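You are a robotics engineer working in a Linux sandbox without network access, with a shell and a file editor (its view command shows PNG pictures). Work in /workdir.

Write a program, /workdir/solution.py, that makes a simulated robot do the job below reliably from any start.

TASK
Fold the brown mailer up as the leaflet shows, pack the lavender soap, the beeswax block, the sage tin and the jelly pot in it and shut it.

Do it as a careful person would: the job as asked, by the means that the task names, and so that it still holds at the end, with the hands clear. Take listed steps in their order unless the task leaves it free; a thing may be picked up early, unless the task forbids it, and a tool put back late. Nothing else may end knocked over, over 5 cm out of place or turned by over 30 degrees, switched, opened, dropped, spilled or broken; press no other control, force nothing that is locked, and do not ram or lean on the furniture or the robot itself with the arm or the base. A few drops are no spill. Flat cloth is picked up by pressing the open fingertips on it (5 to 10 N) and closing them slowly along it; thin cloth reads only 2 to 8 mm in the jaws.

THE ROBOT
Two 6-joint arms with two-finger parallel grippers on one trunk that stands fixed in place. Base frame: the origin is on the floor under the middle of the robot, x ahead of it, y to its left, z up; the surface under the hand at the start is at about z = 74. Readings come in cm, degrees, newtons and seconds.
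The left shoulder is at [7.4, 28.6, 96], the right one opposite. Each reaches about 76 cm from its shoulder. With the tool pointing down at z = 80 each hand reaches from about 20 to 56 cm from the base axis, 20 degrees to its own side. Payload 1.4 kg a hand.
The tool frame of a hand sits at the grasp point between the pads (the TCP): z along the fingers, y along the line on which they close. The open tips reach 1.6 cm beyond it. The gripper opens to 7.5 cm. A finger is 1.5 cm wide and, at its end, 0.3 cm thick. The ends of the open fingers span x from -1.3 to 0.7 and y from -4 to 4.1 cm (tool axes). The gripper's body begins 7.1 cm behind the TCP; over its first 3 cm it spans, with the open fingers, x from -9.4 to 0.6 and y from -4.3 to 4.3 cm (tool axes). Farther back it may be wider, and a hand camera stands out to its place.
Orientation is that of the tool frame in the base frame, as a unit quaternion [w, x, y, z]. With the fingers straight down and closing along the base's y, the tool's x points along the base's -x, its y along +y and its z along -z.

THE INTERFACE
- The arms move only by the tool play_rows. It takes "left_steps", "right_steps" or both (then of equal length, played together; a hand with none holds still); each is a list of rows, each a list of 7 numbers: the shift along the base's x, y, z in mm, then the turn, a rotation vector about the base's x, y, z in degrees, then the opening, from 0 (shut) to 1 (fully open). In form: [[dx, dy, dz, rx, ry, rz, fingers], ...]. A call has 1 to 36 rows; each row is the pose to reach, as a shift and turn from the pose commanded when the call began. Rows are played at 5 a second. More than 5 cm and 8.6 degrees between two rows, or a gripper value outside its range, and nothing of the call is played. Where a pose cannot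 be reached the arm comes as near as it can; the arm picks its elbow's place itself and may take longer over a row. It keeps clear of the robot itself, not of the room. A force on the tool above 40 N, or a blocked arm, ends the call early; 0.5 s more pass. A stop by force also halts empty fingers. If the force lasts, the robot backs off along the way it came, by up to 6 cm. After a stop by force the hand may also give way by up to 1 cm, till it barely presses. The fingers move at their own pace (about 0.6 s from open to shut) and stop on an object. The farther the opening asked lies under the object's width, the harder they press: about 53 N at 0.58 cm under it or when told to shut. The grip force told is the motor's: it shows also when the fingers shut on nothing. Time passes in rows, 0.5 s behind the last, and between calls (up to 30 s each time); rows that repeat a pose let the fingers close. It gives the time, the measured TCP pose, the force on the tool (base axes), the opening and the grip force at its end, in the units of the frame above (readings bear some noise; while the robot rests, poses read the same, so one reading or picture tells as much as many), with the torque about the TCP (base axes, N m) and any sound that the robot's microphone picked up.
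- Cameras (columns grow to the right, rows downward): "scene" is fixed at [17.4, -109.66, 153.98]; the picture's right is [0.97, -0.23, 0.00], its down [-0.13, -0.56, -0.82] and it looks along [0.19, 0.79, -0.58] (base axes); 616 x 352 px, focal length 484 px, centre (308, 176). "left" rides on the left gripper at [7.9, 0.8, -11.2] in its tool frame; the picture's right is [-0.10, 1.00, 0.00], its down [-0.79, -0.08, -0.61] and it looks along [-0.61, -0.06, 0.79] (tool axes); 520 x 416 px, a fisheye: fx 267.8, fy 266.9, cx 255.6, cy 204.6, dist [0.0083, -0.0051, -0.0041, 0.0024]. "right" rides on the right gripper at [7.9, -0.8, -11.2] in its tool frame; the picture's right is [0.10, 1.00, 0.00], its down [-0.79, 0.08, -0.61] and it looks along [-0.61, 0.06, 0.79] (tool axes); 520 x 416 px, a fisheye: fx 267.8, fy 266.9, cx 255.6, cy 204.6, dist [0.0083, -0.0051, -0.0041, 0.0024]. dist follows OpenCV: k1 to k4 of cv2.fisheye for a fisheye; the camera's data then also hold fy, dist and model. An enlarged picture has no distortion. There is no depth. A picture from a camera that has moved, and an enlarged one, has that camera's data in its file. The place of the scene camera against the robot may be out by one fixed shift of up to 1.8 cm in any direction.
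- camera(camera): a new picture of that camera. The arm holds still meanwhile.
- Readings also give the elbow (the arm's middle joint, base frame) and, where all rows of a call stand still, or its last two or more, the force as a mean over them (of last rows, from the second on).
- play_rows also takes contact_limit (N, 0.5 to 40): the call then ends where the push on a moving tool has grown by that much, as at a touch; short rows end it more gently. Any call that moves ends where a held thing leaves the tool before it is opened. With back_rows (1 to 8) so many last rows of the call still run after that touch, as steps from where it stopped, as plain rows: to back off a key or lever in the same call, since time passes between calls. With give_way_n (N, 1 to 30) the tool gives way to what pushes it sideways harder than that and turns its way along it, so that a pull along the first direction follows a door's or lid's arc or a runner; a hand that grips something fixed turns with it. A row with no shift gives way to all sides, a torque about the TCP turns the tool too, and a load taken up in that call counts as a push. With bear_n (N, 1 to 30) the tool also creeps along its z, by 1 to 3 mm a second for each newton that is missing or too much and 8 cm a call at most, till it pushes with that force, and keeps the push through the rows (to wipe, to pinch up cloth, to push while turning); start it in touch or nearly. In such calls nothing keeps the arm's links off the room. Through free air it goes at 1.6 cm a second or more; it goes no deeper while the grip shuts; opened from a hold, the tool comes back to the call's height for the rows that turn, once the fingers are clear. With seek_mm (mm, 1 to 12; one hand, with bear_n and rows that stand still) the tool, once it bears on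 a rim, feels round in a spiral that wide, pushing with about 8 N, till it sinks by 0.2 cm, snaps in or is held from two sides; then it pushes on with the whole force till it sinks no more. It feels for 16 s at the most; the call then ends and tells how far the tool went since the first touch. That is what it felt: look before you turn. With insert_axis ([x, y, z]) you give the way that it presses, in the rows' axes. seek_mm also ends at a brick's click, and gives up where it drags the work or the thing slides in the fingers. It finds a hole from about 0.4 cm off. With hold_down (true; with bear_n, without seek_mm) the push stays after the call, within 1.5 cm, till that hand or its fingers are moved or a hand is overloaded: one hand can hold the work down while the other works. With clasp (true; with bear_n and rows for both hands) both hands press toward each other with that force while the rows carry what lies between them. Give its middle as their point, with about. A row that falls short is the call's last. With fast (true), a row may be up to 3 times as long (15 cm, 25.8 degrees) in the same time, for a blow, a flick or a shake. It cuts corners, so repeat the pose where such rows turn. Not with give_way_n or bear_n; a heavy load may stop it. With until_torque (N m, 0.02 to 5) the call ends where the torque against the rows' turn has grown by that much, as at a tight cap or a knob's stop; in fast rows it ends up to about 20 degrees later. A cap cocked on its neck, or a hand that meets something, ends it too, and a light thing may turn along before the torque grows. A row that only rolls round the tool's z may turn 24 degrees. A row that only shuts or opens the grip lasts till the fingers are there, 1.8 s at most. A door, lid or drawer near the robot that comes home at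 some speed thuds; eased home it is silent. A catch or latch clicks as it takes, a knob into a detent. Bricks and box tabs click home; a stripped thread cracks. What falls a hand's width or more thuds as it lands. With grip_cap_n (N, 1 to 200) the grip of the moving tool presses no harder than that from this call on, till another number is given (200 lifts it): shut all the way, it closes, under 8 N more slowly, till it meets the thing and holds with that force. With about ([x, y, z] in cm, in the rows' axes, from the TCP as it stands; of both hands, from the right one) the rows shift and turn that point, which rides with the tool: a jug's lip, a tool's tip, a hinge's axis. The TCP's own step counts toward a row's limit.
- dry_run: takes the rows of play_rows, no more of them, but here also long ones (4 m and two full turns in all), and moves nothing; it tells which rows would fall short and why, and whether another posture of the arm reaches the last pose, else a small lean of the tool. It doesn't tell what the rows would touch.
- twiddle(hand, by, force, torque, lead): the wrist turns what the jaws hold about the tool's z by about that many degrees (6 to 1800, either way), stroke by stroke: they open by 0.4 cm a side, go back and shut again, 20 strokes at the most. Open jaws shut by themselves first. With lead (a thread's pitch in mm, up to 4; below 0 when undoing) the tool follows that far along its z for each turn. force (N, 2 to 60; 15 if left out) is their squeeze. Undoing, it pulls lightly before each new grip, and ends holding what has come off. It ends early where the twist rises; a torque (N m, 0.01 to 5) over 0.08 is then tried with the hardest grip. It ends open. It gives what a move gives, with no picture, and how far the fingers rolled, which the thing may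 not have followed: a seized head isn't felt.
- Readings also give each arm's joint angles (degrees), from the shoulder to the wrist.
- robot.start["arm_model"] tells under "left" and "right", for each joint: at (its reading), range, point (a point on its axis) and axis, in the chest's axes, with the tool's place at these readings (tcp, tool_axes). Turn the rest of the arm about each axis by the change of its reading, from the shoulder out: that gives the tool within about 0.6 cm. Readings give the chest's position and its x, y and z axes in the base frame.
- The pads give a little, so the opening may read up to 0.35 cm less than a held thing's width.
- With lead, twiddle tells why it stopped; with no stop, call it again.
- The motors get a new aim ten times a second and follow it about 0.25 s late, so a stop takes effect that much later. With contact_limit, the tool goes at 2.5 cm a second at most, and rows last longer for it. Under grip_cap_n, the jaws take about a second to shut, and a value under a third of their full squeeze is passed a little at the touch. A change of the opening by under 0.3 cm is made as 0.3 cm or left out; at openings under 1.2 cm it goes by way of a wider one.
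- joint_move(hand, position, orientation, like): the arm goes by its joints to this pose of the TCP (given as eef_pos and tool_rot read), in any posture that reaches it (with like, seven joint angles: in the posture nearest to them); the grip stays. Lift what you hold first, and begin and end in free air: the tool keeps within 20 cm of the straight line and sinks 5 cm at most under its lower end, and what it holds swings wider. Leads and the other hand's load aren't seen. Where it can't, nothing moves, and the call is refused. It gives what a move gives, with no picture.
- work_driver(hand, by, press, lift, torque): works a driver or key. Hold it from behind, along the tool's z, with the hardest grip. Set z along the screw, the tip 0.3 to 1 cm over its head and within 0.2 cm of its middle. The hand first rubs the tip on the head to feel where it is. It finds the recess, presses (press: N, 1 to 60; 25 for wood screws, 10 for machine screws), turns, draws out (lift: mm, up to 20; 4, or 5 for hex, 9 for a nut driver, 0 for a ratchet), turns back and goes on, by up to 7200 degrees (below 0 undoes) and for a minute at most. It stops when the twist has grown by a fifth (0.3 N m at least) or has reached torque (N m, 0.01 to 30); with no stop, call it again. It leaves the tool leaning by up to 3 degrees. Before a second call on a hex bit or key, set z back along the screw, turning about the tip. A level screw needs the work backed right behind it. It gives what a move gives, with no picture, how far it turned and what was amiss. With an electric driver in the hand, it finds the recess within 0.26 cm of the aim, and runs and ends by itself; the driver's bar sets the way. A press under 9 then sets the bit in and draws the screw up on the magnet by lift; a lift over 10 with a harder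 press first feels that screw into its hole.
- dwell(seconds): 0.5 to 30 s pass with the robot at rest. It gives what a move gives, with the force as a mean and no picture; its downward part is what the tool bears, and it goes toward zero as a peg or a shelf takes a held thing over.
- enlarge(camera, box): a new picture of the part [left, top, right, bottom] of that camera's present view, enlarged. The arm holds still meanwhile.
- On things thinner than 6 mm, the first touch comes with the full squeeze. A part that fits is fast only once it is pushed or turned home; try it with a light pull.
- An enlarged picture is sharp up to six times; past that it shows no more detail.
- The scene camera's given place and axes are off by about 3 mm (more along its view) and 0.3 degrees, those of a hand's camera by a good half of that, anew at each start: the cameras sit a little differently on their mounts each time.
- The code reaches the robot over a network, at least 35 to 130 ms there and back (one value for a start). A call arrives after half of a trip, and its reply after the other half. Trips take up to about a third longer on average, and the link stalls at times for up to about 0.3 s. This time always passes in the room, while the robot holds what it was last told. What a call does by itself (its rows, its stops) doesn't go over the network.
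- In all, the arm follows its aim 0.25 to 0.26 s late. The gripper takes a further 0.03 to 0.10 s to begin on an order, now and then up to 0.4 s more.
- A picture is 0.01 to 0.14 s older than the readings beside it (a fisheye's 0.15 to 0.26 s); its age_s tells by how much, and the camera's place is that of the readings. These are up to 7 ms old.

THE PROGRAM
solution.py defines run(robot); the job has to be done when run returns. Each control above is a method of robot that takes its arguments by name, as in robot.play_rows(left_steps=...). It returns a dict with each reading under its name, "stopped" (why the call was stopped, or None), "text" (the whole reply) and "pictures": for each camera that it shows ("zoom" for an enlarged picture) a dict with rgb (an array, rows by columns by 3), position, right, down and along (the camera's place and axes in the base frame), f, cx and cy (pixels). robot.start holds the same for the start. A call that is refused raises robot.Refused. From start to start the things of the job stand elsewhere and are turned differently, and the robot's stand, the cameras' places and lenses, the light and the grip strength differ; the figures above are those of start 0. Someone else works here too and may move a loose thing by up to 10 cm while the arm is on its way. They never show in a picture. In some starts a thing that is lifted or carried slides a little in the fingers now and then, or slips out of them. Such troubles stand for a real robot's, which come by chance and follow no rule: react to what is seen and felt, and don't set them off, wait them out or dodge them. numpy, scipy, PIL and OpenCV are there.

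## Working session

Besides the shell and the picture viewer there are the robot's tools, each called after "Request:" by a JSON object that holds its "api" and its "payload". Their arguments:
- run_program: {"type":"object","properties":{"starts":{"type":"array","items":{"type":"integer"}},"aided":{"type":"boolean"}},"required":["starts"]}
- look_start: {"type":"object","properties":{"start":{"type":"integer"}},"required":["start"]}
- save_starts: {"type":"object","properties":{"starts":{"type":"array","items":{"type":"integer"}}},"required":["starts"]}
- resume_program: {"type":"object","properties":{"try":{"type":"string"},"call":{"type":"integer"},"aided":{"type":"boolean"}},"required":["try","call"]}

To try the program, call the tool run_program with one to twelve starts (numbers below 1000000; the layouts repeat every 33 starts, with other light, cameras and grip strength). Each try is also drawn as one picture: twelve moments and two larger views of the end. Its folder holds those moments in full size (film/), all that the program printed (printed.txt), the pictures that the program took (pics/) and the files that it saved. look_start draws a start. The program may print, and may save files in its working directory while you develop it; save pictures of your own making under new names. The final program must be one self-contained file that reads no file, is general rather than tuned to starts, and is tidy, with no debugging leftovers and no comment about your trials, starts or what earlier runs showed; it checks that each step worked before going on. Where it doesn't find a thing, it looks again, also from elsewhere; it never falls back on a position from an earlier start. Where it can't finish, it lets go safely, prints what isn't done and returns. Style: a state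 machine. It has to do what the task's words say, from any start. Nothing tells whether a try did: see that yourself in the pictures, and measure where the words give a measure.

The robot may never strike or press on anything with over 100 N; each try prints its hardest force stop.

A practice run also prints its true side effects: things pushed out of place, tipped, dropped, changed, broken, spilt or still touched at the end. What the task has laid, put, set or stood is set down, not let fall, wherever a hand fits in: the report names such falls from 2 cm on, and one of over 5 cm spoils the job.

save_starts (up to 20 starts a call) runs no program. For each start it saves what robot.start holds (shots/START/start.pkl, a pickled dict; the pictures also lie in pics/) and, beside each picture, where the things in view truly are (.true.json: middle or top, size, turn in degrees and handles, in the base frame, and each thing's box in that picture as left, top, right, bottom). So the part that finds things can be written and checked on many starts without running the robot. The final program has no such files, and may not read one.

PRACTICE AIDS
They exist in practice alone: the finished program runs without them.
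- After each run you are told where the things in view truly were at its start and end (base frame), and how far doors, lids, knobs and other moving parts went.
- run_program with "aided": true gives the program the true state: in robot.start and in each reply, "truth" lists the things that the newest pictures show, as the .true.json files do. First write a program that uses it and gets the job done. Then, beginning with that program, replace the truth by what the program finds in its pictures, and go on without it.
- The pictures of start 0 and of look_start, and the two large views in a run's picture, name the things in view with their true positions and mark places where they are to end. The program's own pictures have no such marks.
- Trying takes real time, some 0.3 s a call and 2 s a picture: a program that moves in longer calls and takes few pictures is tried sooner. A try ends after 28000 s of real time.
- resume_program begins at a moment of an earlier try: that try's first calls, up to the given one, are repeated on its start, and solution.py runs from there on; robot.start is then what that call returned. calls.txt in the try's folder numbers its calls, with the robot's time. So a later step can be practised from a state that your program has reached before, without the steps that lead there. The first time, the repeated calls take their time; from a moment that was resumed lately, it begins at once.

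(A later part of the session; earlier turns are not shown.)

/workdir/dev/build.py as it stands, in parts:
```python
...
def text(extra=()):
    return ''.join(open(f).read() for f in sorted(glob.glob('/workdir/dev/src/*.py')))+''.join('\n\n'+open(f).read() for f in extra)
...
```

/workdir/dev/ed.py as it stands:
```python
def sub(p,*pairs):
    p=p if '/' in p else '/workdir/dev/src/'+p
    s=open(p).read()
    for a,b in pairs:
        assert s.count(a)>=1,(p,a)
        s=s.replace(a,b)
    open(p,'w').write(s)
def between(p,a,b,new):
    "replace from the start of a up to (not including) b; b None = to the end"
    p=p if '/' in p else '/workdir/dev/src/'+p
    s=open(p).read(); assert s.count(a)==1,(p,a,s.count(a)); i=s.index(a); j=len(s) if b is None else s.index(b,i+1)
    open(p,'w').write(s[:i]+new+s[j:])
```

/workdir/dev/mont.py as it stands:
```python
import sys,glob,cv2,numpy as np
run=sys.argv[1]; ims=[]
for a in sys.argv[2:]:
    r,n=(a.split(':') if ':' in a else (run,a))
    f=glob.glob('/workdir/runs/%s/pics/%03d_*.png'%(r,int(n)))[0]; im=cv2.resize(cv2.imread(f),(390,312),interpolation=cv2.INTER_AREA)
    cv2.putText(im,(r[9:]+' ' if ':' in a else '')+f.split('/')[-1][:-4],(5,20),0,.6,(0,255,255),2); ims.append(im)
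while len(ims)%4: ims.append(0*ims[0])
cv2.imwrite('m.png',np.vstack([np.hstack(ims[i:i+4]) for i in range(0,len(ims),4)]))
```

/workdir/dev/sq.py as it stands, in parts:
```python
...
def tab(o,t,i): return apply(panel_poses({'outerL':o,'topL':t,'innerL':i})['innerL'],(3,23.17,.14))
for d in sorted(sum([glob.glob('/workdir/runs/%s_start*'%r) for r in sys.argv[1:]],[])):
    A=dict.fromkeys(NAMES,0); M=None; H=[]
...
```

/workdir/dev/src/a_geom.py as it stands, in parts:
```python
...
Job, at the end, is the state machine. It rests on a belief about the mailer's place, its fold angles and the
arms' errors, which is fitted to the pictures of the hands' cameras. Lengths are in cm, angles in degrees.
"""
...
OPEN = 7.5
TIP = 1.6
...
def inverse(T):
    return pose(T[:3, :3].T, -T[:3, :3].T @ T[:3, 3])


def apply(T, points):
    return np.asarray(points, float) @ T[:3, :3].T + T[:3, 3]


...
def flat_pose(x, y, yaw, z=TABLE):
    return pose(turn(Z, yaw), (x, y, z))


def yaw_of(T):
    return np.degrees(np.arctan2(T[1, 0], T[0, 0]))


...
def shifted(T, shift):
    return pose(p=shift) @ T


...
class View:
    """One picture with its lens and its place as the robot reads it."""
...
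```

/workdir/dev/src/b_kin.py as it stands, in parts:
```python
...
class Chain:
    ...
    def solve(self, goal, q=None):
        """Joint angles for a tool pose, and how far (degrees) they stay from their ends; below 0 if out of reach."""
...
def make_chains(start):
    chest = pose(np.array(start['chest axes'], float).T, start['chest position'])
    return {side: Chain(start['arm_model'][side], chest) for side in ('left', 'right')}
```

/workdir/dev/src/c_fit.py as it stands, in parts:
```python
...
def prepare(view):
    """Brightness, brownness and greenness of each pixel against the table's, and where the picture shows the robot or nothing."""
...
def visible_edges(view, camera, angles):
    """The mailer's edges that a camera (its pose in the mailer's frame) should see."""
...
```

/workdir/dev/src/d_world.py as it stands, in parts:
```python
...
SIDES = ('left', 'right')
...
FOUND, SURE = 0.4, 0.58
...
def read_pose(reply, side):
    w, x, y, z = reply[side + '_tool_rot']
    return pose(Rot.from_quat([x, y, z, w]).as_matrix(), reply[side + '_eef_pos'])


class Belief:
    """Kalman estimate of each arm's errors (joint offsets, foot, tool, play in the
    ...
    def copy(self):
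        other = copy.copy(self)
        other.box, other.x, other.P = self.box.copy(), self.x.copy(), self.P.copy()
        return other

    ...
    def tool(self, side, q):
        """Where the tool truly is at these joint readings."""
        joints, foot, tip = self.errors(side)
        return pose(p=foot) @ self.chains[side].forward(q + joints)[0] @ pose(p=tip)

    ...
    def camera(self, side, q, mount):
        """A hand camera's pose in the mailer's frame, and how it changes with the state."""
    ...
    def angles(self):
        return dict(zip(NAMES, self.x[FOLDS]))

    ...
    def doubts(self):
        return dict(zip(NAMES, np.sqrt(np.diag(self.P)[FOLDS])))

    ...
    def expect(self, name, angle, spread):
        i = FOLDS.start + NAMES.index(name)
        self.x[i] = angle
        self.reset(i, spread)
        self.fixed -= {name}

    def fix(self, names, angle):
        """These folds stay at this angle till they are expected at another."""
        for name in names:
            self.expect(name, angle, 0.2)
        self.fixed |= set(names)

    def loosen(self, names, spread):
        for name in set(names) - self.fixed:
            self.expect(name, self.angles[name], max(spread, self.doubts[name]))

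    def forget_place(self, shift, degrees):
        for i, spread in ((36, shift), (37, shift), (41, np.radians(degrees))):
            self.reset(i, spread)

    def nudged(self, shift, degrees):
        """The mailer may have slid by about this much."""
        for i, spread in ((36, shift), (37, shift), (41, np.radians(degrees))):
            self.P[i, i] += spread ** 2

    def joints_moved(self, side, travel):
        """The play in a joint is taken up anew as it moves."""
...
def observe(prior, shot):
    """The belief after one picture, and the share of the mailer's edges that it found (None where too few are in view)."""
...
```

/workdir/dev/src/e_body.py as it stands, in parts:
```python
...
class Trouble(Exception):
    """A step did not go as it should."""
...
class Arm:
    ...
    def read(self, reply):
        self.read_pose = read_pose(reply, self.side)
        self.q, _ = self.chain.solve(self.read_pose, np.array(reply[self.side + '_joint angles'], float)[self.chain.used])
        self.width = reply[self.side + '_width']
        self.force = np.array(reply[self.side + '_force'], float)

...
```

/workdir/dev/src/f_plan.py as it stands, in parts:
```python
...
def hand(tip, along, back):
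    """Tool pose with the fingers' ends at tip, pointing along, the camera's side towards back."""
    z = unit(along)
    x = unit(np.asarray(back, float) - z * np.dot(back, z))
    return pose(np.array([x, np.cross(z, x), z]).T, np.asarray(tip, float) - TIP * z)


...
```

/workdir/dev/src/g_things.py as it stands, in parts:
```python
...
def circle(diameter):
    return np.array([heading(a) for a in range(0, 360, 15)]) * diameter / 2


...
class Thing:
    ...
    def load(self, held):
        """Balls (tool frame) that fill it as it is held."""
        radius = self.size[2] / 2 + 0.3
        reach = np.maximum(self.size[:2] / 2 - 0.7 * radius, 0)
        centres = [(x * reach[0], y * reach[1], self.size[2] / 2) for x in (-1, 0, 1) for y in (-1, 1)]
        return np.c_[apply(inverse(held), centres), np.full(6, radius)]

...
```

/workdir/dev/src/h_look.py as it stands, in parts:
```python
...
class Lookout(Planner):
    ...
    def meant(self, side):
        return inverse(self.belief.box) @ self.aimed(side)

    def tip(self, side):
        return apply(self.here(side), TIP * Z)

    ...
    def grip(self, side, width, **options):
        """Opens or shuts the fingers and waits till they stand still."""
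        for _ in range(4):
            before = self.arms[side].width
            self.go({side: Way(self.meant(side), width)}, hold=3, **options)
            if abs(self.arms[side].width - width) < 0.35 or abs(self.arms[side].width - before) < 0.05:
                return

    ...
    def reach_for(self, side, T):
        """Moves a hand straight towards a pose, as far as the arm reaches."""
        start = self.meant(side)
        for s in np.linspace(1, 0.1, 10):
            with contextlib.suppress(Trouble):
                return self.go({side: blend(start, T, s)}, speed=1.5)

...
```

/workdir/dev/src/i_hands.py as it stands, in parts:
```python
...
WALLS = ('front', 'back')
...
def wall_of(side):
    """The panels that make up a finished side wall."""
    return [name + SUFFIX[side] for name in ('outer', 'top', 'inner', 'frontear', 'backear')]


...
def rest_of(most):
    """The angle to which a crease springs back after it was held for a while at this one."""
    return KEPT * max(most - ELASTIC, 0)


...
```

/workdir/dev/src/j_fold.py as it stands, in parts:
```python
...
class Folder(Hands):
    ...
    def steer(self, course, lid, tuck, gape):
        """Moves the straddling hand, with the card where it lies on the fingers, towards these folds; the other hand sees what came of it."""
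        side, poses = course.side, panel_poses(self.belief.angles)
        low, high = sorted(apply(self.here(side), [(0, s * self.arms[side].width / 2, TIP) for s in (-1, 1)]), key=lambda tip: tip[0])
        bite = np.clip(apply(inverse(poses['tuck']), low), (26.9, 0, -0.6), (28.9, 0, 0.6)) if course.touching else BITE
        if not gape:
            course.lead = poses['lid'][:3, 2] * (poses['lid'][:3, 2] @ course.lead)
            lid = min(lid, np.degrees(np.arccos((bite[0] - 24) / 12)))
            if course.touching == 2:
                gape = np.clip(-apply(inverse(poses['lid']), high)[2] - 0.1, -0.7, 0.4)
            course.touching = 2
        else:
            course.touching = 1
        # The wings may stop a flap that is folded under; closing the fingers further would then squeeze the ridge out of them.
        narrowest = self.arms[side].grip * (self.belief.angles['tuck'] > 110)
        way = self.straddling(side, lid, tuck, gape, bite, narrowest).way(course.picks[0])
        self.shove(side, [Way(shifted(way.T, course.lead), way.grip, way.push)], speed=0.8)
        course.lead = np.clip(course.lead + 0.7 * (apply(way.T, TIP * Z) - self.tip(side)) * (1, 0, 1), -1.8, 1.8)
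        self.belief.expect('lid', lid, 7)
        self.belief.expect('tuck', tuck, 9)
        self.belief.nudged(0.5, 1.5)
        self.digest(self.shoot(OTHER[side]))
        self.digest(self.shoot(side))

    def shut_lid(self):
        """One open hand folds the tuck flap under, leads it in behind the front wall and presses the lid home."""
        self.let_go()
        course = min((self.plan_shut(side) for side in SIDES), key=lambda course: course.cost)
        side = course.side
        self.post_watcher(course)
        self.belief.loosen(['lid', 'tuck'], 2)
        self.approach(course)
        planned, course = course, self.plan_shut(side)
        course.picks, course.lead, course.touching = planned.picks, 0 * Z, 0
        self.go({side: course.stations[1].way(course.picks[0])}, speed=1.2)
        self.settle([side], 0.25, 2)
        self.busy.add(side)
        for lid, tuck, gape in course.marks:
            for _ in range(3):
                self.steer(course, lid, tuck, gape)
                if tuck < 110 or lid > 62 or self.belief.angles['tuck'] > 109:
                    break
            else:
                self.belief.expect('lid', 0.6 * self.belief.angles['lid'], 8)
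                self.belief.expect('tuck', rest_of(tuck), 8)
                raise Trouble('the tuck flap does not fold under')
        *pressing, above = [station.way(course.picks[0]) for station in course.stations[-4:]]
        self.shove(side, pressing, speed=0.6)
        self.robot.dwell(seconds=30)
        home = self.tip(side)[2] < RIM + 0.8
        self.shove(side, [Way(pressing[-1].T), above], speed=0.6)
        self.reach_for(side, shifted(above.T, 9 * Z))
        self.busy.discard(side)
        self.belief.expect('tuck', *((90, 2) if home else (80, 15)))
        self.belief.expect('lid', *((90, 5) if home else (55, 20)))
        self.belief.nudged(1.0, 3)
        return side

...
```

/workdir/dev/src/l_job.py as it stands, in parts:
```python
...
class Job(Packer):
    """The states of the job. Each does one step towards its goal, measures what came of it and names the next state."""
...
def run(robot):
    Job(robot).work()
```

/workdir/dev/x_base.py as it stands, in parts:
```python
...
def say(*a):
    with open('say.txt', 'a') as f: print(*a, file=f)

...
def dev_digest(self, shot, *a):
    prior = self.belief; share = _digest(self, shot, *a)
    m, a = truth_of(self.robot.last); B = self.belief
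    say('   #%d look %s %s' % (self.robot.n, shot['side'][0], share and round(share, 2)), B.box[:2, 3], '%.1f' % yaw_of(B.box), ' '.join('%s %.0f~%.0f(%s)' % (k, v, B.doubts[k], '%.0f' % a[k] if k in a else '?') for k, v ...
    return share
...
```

```bash
cd /workdir/dev && cat > refit.py <<'E'
"""refit.py run_start : belief from the saved pictures of a try without logs"""
import sys,glob,json,pickle,build
exec(build.text())
np.set_printoptions(precision=1,suppress=True,linewidth=200)
def setup(run):
    start=pickle.load(open('/workdir/shots/%s/start.pkl'%run.split('start')[1],'rb'))
    chains=make_chains(start); mounts={s:inverse(read_pose(start,s))@View(start['pictures'][s]).read_pose for s in SIDES}
    def shot(n):
        f=glob.glob('/workdir/runs/%s/pics/%03d_*.png'%(run,n))[0]; side=f[:-4].split('_')[-1]
        p=json.load(open(f[:-3]+'json')); p['rgb']=cv2.imread(f)[...,::-1].copy(); v=View(p); prepare(v)
        return dict(side=side,view=v,q=chains[side].solve(v.read_pose@inverse(mounts[side]))[0],mount=mounts[side])
    return chains,shot,sorted(int(f.split('/')[-1].split('_')[0]) for f in glob.glob('/workdir/runs/%s/pics/*.png'%run))
def overlay(B,s,label):
    im=s['view'].rgb[...,::-1].copy(); e=visible_edges(s['view'],B.camera(s['side'],s['q'],s['mount'])[0],B.angles)
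    im=cv2.convertScaleAbs(im,alpha=1.4)
    for p in e['pixel']: cv2.circle(im,tuple(int(x) for x in p),1,(0,255,0),-1)
    cv2.putText(im,label,(5,20),0,.6,(0,255,255),2); return im
E
cat > o30.py <<'E'
from refit import *
chains,shot,ns=setup('103_start156')
B=Belief(chains); B.box=flat_pose(40.7,0,0); B.forget_place(1.5,4)
B.fix(wall_of('left')+wall_of('right')+list(WALLS),90)
for k,a,s in (('wingL',89,1),('wingR',91,1),('lid',-1,3)): B.expect(k,a,s)
lastq={}
def dig(n):
    global B
    s=shot(n); B.joints_moved(s['side'],s['q']-lastq.get(s['side'],0)); lastq[s['side']]=s['q']
    b,share=observe(B,s)
    if (share or 0)>=FOUND: B=b
    T=inverse(B.box)@B.tool(s['side'],s['q'])
    print(n,s['side'][0],share and round(share,2),B.box[:2,3],'%.0f'%yaw_of(B.box),' '.join('%s %.0f~%.0f'%(k,B.angles[k],B.doubts[k]) for k in('lid','tuck')),apply(T,TIP*Z) if s['side']=='left' else '')
    return s
for n in (755,778,784,798,806): dig(n)
B.expect('tuck',50,8); B.loosen(['lid'],3)
for n in (818,820,825,829): B.nudged(.3,1); dig(n)
ims=[]
def attempt(first,marks):
    i=ns.index(first)
    for lid,tuck in marks:
        B.expect('lid',lid,7); B.expect('tuck',tuck,9); B.nudged(.5,1.5)
        for n in ns[i:i+2]:
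            s=dig(n)
            if n in (855,856,861,862,932,933): ims.append(overlay(B,s,str(n))[:330])
        i+=2
def marks(): 
    lid,tuck=B.angles['lid'],B.angles['tuck']; return [(lid+s**.7*(25-lid),tuck+s*(112-tuck)) for s in np.linspace(.2,1,5)]
attempt(834,marks()+[(a,117) for a in (29,38,46,46,46)])
B.expect('lid',25,15); B.expect('tuck',70,15); B.nudged(1,3)
for n in (872,874,878,886): dig(n)
B.expect('lid',0,15); B.loosen(['tuck'],10)
for n in (891,893,899,903): dig(n)
m=marks(); attempt(907,m+m[-1:]+[(a,117) for a in (29,38,46,53,59,65)])
cv2.imwrite('m.png',np.vstack([np.hstack(ims[0::2]),np.hstack(ims[1::2])]))
E
sleep 20; python3 o30.py 2>&1 | paste - - | cut -c1-170
```

```text
755 r 0.56 [41.8  0.7] -1 lid -0~1 tuck 0~0 	778 l None [41.8  0.7] -1 lid -0~1 tuck 0~0 [11.9 29.9  2.4]
784 l 0.62 [41.4  0.6] -1 lid -0~1 tuck 0~0 [ 1.  -0.1  8.1]	798 r 0.69 [41.3  0.5] -1 lid -0~1 tuck 0~0 
806 l 0.57 [41.3  0.6] -2 lid -4~1 tuck 0~0 [ 6.9  6.8 24.7]	818 l 0.62 [41.4  0.4] -2 lid -2~1 tuck 50~8 [ 1.1  8.5 24.4]
820 l 0.75 [41.7  0.4] -1 lid -2~1 tuck 50~1 [-3.9  4.6 25.9]	825 r 0.72 [41.7  0.5] -2 lid -2~1 tuck 50~1 
829 l 0.69 [41.5  0.5] -3 lid -2~1 tuck 49~1 [ 6.1  1.6 26. ]	834 r 0.71 [41.8  0.6] -2 lid 11~1 tuck 62~9 
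835 l 0.62 [41.8  0.4] -2 lid 10~1 tuck 65~3 [ 3.   1.8 20.3]	837 r 0.73 [41.8  0.4] -2 lid 14~1 tuck 75~2 
838 l 0.53 [41.8  0.4] -2 lid 14~0 tuck 75~1 [ 2.   1.8 18.9]	840 r 0.74 [41.8  0.4] -2 lid 16~1 tuck 89~2 
841 l 0.4 [41.8  0.4] -2 lid 16~1 tuck 89~2 [ 1.7  1.9 17.6]	843 r 0.7 [41.8  0.4] -2 lid 20~1 tuck 101~3 
844 l 0.53 [41.8  0.4] -2 lid 20~0 tuck 99~1 [ 1.4  1.8 16.6]	846 r 0.66 [41.8  0.5] -2 lid 19~1 tuck 113~4 
847 l 0.45 [41.7  0.5] -2 lid 19~0 tuck 117~1 [ 1.2  1.8 15. ]	849 r 0.65 [41.7  0.5] -2 lid 25~1 tuck 114~4 
850 l 0.36 [41.7  0.5] -2 lid 25~1 tuck 114~4 [ 0.6  1.5 12.7]	852 r 0.64 [41.8  0.5] -3 lid 33~1 tuck 117~9 
853 l 0.54 [41.7  0.4] -3 lid 33~0 tuck 115~2 [ 0.5  1.8 12. ]	855 r 0.62 [41.7  0.4] -2 lid 43~1 tuck 117~9 
856 l 0.56 [41.6  0.4] -3 lid 42~0 tuck 115~2 [-0.1  1.8 10.6]	858 r 0.66 [41.6  0.4] -2 lid 43~0 tuck 108~4 
859 l 0.56 [41.6  0.4] -2 lid 42~0 tuck 108~4 [-0.2  1.8 10.6]	861 r 0.68 [41.7  0.4] -2 lid 45~1 tuck 117~9 
862 l 0.55 [41.6  0.4] -2 lid 45~0 tuck 117~9 [-0.3  1.8 10.4]	872 l 0.7 [41.2  0.1] -1 lid 25~1 tuck 78~3 [-1.9  8.1 20.2]
874 r 0.59 [41.3  0.2] -0 lid 25~0 tuck 79~2 	878 r 0.59 [41.1  0.4] -1 lid 25~0 tuck 80~1 
886 l 0.57 [41.2  0.4] -1 lid 25~0 tuck 80~1 [-6.6  1.3 14.2]	891 l 0.65 [41.1  0.4] -1 lid -4~0 tuck 67~2 [ 5.4  5.4 22.5]
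893 l 0.58 [41.2  0.4] -1 lid -4~0 tuck 66~1 [ 0.9  7.3 27.4]	899 r 0.68 [41.2  0.4] -1 lid -4~0 tuck 66~1 
903 l 0.67 [41.2  0.4] -1 lid -4~0 tuck 66~1 [ 6.1  1.7 25.3]	907 r 0.68 [41.4  0.5] -1 lid 5~1 tuck 70~7 
908 l 0.62 [41.3  0.5] -1 lid 6~0 tuck 78~4 [ 3.2  1.6 18.9]	910 r 0.7 [41.3  0.5] -1 lid 9~1 tuck 91~2 
911 l 0.67 [41.3  0.5] -1 lid 9~0 tuck 89~1 [ 2.1  1.8 18.2]	913 r 0.65 [41.3  0.5] -1 lid 14~1 tuck 90~3 
914 l 0.53 [41.3  0.5] -1 lid 13~0 tuck 92~1 [ 1.3  1.9 16.9]	916 r 0.72 [41.3  0.5] -1 lid 16~1 tuck 110~3 
917 l 0.51 [41.3  0.5] -1 lid 16~0 tuck 110~1 [ 1.3  1.9 15.2]	919 r 0.74 [41.3  0.5] -1 lid 13~1 tuck 115~3 
920 l 0.48 [41.3  0.5] -1 lid 12~0 tuck 118~1 [ 1.9  2.  14.4]	923 r 0.65 [41.2  0.4] -1 lid 15~1 tuck 117~5 
924 l 0.4 [41.2  0.4] -1 lid 15~0 tuck 122~1 [ 1.7  1.8 12.5]	926 r 0.65 [41.2  0.5] -1 lid 22~1 tuck 117~8 
927 l 0.55 [41.1  0.4] -1 lid 22~0 tuck 121~2 [ 1.3  1.8 11.4]	929 r 0.61 [40.4  0.3] -0 lid 28~1 tuck 117~9 
930 l 0.47 [40.4  0.3] -0 lid 29~1 tuck 117~9 [ 0.9  1.8 10.7]	932 r 0.6 [39.2  0.1] 1 lid 29~1 tuck 119~5 
933 l 0.51 [39.1  0.1] 1 lid 29~0 tuck 119~5 [ 1.1  1.7 10.2]	935 r 0.24 [39.1  0.1] 1 lid 53~7 tuck 117~9 
936 l 0.16 [39.1  0.1] 1 lid 53~7 tuck 117~9 [-1.   1.   9.5]	938 r 0.55 [37.  -0.2] 4 lid 59~7 tuck 117~9 
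939 l 0.45 [37.  -0.2] 4 lid 35~0 tuck 117~9 [1.3 1.5 8.7]	941 r 0.24 [37.  -0.2] 4 lid 65~7 tuck 117~9 
942 l 0.17 [37.  -0.2] 4 lid 65~7 tuck 117~9 [-1.2  1.2  8.7]	
```

```bash
cd /workdir/dev && cat > inside.py <<'E'
"""inside.py run : for each start the watcher's picture just before the lid is shut"""
import sys,glob,cv2,numpy as np
ims=[]
for d in sorted(glob.glob('/workdir/runs/%s_start*'%sys.argv[1])):
    fs={int(f.split('/')[-1].split('_')[0]):f for f in glob.glob(d+'/pics/*.png') if 'scene' not in f}; ns=sorted(fs)
    pairs=[n for n in ns if n+1 in fs]; k=len(pairs)-1
    while k and pairs[k]-pairs[k-1]<9: k-=1
    f=fs[ns[ns.index(pairs[k])-2]]; im=cv2.imread(f)
    im=im[10:210,100:340] if 'right' in f else im[10:210,180:420]
    im=cv2.resize((255*(im/255.)**.7).astype(np.uint8),(360,300),interpolation=cv2.INTER_CUBIC)
    cv2.putText(im,d.split('start')[1],(5,20),0,.7,(0,0,255),2); ims.append(im)
while len(ims)%4: ims.append(0*ims[0])
cv2.imwrite('m.png',np.vstack([np.hstack(ims[i:i+4]) for i in range(0,len(ims),4)]))
E
python3 inside.py 103
```

```text
(no output)
```

View /workdir/dev/m.png

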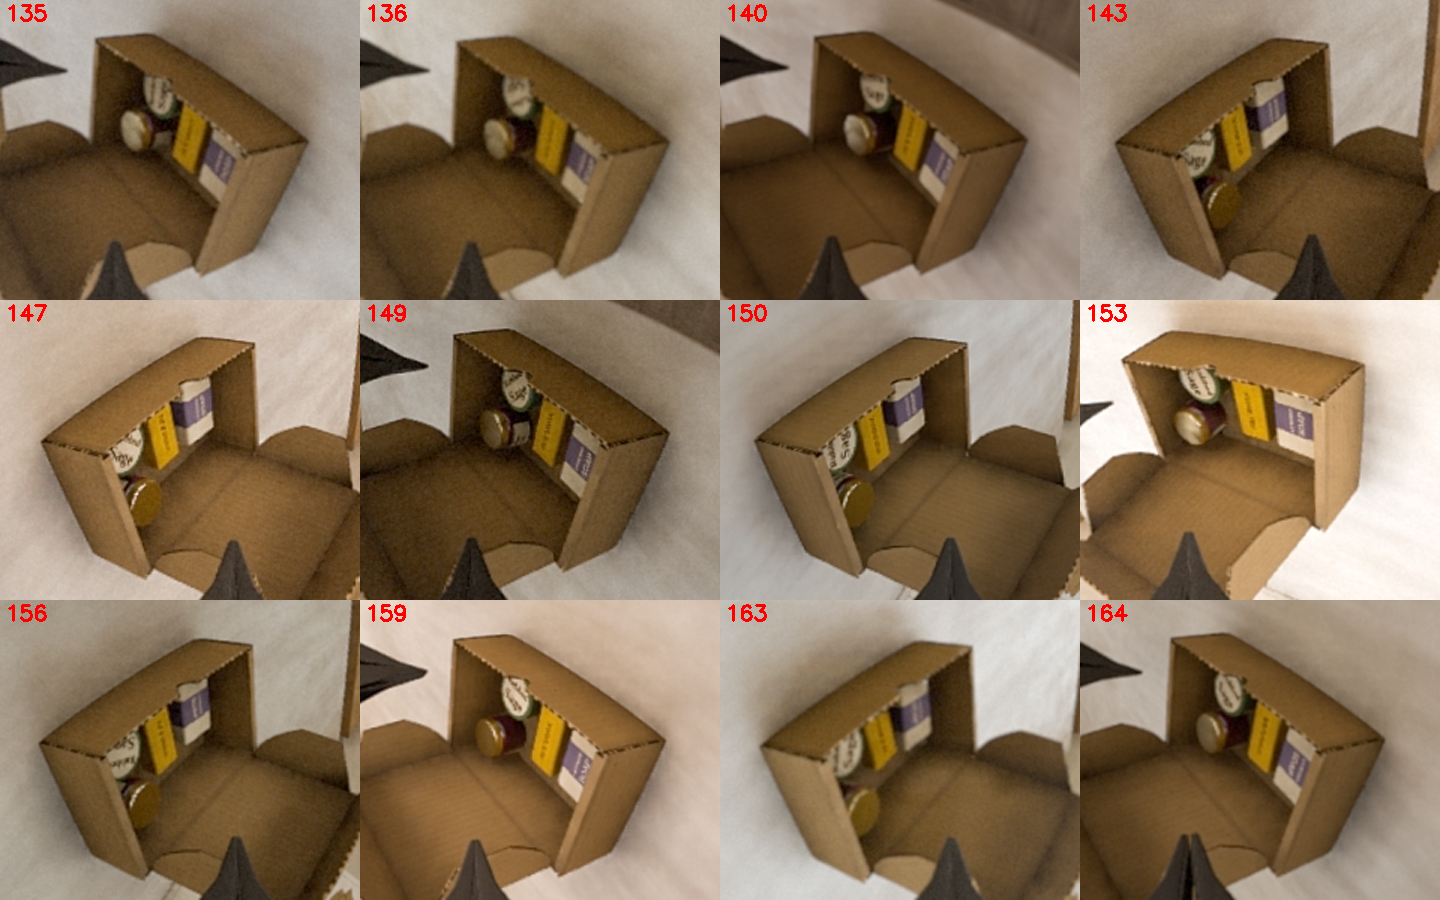

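```bash
cd /workdir/dev && python3 - <<'E'
from ed import sub
sub('j_fold.py',
("        narrowest = self.arms[side].grip * (self.belief.angles['tuck'] > 110)","        narrowest = self.arms[side].grip * (course.touching == 2 and self.belief.angles['tuck'] > 110)"),
('''    def shut_lid(self):
''','''    def lead_lid(self, course):
        """Leads the lid down with its flap folded under; tells whether the two followed the hand."""
        for lid, tuck, gape in course.marks:
            for least in (109, 109, 100):
                self.steer(course, lid, tuck, gape)
                angles = self.belief.angles
                if tuck < 110 or (angles['lid'] > lid - 17 and (lid > 62 or angles['tuck'] > least)):
                    break
            else:
                return False
        return True

    def leave_lid(self, side):
        """The open hand rises above where the lid can spring back to."""
        self.grip(side, OPEN)
        self.reach_for(side, shifted(self.meant(side), (21 - self.tip(side)[2]) * Z))
        self.busy.discard(side)
        self.belief.nudged(1.0, 3)

    def shut_lid(self):
'''),
('''        for lid, tuck, gape in course.marks:
            for _ in range(3):
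                self.steer(course, lid, tuck, gape)
                if tuck < 110 or lid > 62 or self.belief.angles['tuck'] > 109:
                    break
            else:
                self.belief.expect('lid', 0.6 * self.belief.angles['lid'], 8)
                self.belief.expect('tuck', rest_of(tuck), 8)
                raise Trouble('the tuck flap does not fold under')
''','''        if not self.lead_lid(course):
            self.leave_lid(side)
            self.belief.expect('lid', 0.6 * self.belief.angles['lid'], 8)
            self.belief.expect('tuck', 72, 8)
            raise Trouble('the lid does not come down with its flap folded under')
'''),
('''        self.reach_for(side, shifted(above.T, 9 * Z))
        self.busy.discard(side)
''','''        self.leave_lid(side)
'''),
('''        self.belief.expect('lid', *((90, 5) if home else (55, 20)))
        self.belief.nudged(1.0, 3)
''','''        self.belief.expect('lid', *((90, 5) if home else (55, 20)))
'''))
E
cat > x_force.py <<'E'
_lead_lid = Job.lead_lid
def forced(self, course):
    if getattr(self, 'was_forced', False): return _lead_lid(self, course)
    self.was_forced = True; course.marks = course.marks[:(6, 8, 10)[self.robot.n % 3]]; _lead_lid(self, course)
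    return False
Job.lead_lid = forced
E
python3 - <<'E'
import re,glob
# lag of the believed lid behind the marks in logged runs
for d in sorted(glob.glob('/workdir/runs/102_start*')+glob.glob('/workdir/runs/098_start*')):
    L=open(d+'/say.txt').read().split('\n'); out=[]
    for i,l in enumerate(L):
        if re.match(r'#\d+ steer',l):
            m=re.findall(r'lid (-?\d+)~',L[i+1]+L[i+2]); t=re.findall(r'tuck (-?\d+)~',L[i+1]+L[i+2]); out.append('%s/%s'%(m[-1] if m else '?',t[-1] if t else '?'))
    if out: print(d[-8:],' '.join(out[3:]))
E
python3 build.py x_t.py x_r.py >/dev/null; python3 mock.py 102_start129:724 2>&1 | tail -3 | cut -c1-200; python3 build.py x_t.py x_r.py x_force.py
```

```text
_start46 20/100 24/113 24/117 32/116 42/111 49/117 55/117 63/117 64/96
_start66 20/94 20/113 27/118 34/117 44/117 52/117 57/117 65/98 69/95
_start67 21/98 20/117 25/119 32/117 42/111 49/117 59/117 65/117 66/99
_start73 20/103 19/116 25/119 34/117 43/111 50/111 58/117 66/111 67/112
_start75 20/100 26/113 30/113 35/115 44/114 52/113 59/114 66/113 69/113
_start82 18/106 17/117 24/118 36/117 47/115 54/118 61/121 68/114 70/117
_start86 19/99 21/115 34/114 38/114 46/115 53/115 59/113 65/114 70/115
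_start92 20/107 21/118 24/117 33/115 45/117 54/117 62/117 68/97 70/94
_start94 20/102 19/119 23/116 32/119 44/117 53/117 61/117 67/96 70/117
start101 21/105 20/116 24/117 32/118 44/117 51/117 59/117 67/96 71/117
start104 20/102 21/115 25/117 32/117 43/110 50/117 58/117 66/97 69/117
start105 20/102 20/120 20/115 25/117 31/118 41/121 49/117 57/118 61/120
start109 20/98 24/113 26/114 35/119 46/114 52/115 59/115 65/118 69/119
start111 20/99 23/109 31/115 35/117 45/115 55/117 61/118 67/120 71/115
start113 20/95 21/113 24/117 30/114 41/114 52/117 61/117 67/97 71/117
start118 21/102 21/113 36/114 40/115 47/114 52/114 58/114 64/112 69/110
start121 20/100 22/116 27/116 33/116 41/110 50/119 56/118 65/120 66/115
start122 20/103 20/115 22/116 33/117 42/117 50/117 60/118 67/96 70/94
start124 19/102 20/117 27/116 34/116 46/112 52/117 60/116 67/98 69/95
start128 20/106 21/114 25/116 33/117 44/116 53/117 59/117 66/97 69/95
start129 20/96 20/114 27/109 34/117 42/117 49/116 55/117 65/97 68/95
102_start129:724 shut r0.0 l0.1 (1s) | shut l0.0 (1s)
NO ATTRIBUTE scene
NO ATTRIBUTE flare
NO ATTRIBUTE berth
```

```bash
cd /workdir/dev && ls && cat x_force.py && cat build.py | head -60 && ls /workdir/runs | tail -5
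```

```text
b.sh
bg.py
bm.py
bm2.pkl
bm2.py
build.py
cal.pkl
chk.py
ed.py
inside.py
k7.py
kin.py
last.sh
lay.py
lg.py
lib.py
m.png
m1.png
mock.py
mont.py
msg.py
o1.py
o10.py
o11.py
o12.py
o13.py
o2.py
o3.py
o30.py
o4.py
o5.py
o6.py
o7.py
o8.py
o9.py
o9a.txt
o9b.txt
off.py
old
ov.py
p1.py
pics.sh
r.sh
rect.png
refit.py
rl.py
s.sh
sc.py
sc2.py
servo.pkl
sh.py
sl.py
sm.py
sq.py
src
sv.py
t.py
t2.py
tab.py
tg.py
tg2.py
tl.py
tq.py
tq2.py
tr.py
tx.py
txt.py
x_a.py
x_b.py
x_base.py
x_cal.py
x_d.py
x_f.py
x_f2.py
x_f3.py
x_force.py
x_h.py
x_h2.py
x_j.py
x_r.py
x_t.py
_lead_lid = Job.lead_lid
def forced(self, course):
    if getattr(self, 'was_forced', False): return _lead_lid(self, course)
    self.was_forced = True; course.marks = course.marks[:(6, 8, 10)[self.robot.n % 3]]; _lead_lid(self, course)
    return False
Job.lead_lid = forced
import sys,glob
def text(extra=()):
    return ''.join(open(f).read() for f in sorted(glob.glob('/workdir/dev/src/*.py')))+''.join('\n\n'+open(f).read() for f in extra)
if __name__=='__main__':
    import base64,zlib,pickle
    args=[a for a in sys.argv[1:] if ':' not in a and '=' not in a]; t=text(['/workdir/dev/x_base.py']+['/workdir/dev/'+a for a in args] if args else [])
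    states=[]
    for a in sys.argv[1:]:
        if ':' in a:
            k,tag,*opts=a.split(':'); f=glob.glob('/workdir/runs/%s/state_%s.pkl'%(k,tag))[0]
            print(f, 'call', pickle.load(open(f,'rb'))[1])
            states.append((base64.b64encode(zlib.compress(open(f,'rb').read())),dict(o.split('=') for o in opts)))
        elif '=' in a: t+='\n%s=%r\n'%tuple(a.split('='))
    if states: t+='\nSTATE=%r\n'%states
    import dis,builtins,types,re
    code=compile(t,'solution.py','exec'); g={'__name__':'x'}; exec(code,g)
    def walk(c):
        for i in dis.get_instructions(c):
            if i.opname=='LOAD_GLOBAL' and i.argval not in g and not hasattr(builtins,i.argval) and i.argval not in ('STATE','LAST'): print('UNDEFINED',i.argval,'in',c.co_name)
        for k in c.co_consts:
            if isinstance(k,types.CodeType): walk(k)
    walk(code)
    known=set(re.findall(r'def (\w+)',t))|{n for l in t.split('\n') if re.search(r'[^=!<>]=[^=]',l) for n in re.findall(r'\.(\w+)',re.split(r' [-+|&]?= ',l)[0])}|set(re.findall(r'^    (\w+)\b.* = ',t,re.M))
    for n in set(re.findall(r'\b(?:self|b)\.(\w+)',t))-known-{'__dict__'}: print('NO ATTRIBUTE',n)
    open('/workdir/solution.py','w').write(t)
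103_start153
103_start156
103_start159
103_start163
103_start164
```

```bash
cd /workdir/dev && grep -n "^def \|^class " src/j_fold.py && diff old/src_103/j_fold.py src/j_fold.py
```

```text
11:def flap_of(side):
15:def rocked(degrees):
20:def scooping(side, tip, lean=43, width=OPEN, push=(0, 0, 0)):
26:class Folder(Hands):
415c415
<         narrowest = self.arms[side].grip * (self.belief.angles['tuck'] > 110)
---
>         narrowest = self.arms[side].grip * (course.touching == 2 and self.belief.angles['tuck'] > 110)
424a425,443
>     def lead_lid(self, course):
>         """Leads the lid down with its flap folded under; tells whether the two followed the hand."""
>         for lid, tuck, gape in course.marks:
>             for least in (109, 109, 100):
>                 self.steer(course, lid, tuck, gape)
>                 angles = self.belief.angles
>                 if tuck < 110 or (angles['lid'] > lid - 17 and (lid > 62 or angles['tuck'] > least)):
>                     break
>             else:
>                 return False
>         return True
> 
>     def leave_lid(self, side):
>         """The open hand rises above where the lid can spring back to."""
>         self.grip(side, OPEN)
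>         self.reach_for(side, shifted(self.meant(side), (21 - self.tip(side)[2]) * Z))
>         self.busy.discard(side)
>         self.belief.nudged(1.0, 3)
> 
438,446c457,461
<         for lid, tuck, gape in course.marks:
<             for _ in range(3):
<                 self.steer(course, lid, tuck, gape)
<                 if tuck < 110 or lid > 62 or self.belief.angles['tuck'] > 109:
<                     break
<             else:
<                 self.belief.expect('lid', 0.6 * self.belief.angles['lid'], 8)
<                 self.belief.expect('tuck', rest_of(tuck), 8)
<                 raise Trouble('the tuck flap does not fold under')
---
>         if not self.lead_lid(course):
>             self.leave_lid(side)
>             self.belief.expect('lid', 0.6 * self.belief.angles['lid'], 8)
>             self.belief.expect('tuck', 72, 8)
>             raise Trouble('the lid does not come down with its flap folded under')
452,453c467
<         self.reach_for(side, shifted(above.T, 9 * Z))
<         self.busy.discard(side)
---
>         self.leave_lid(side)
456d469
<         self.belief.nudged(1.0, 3)
```

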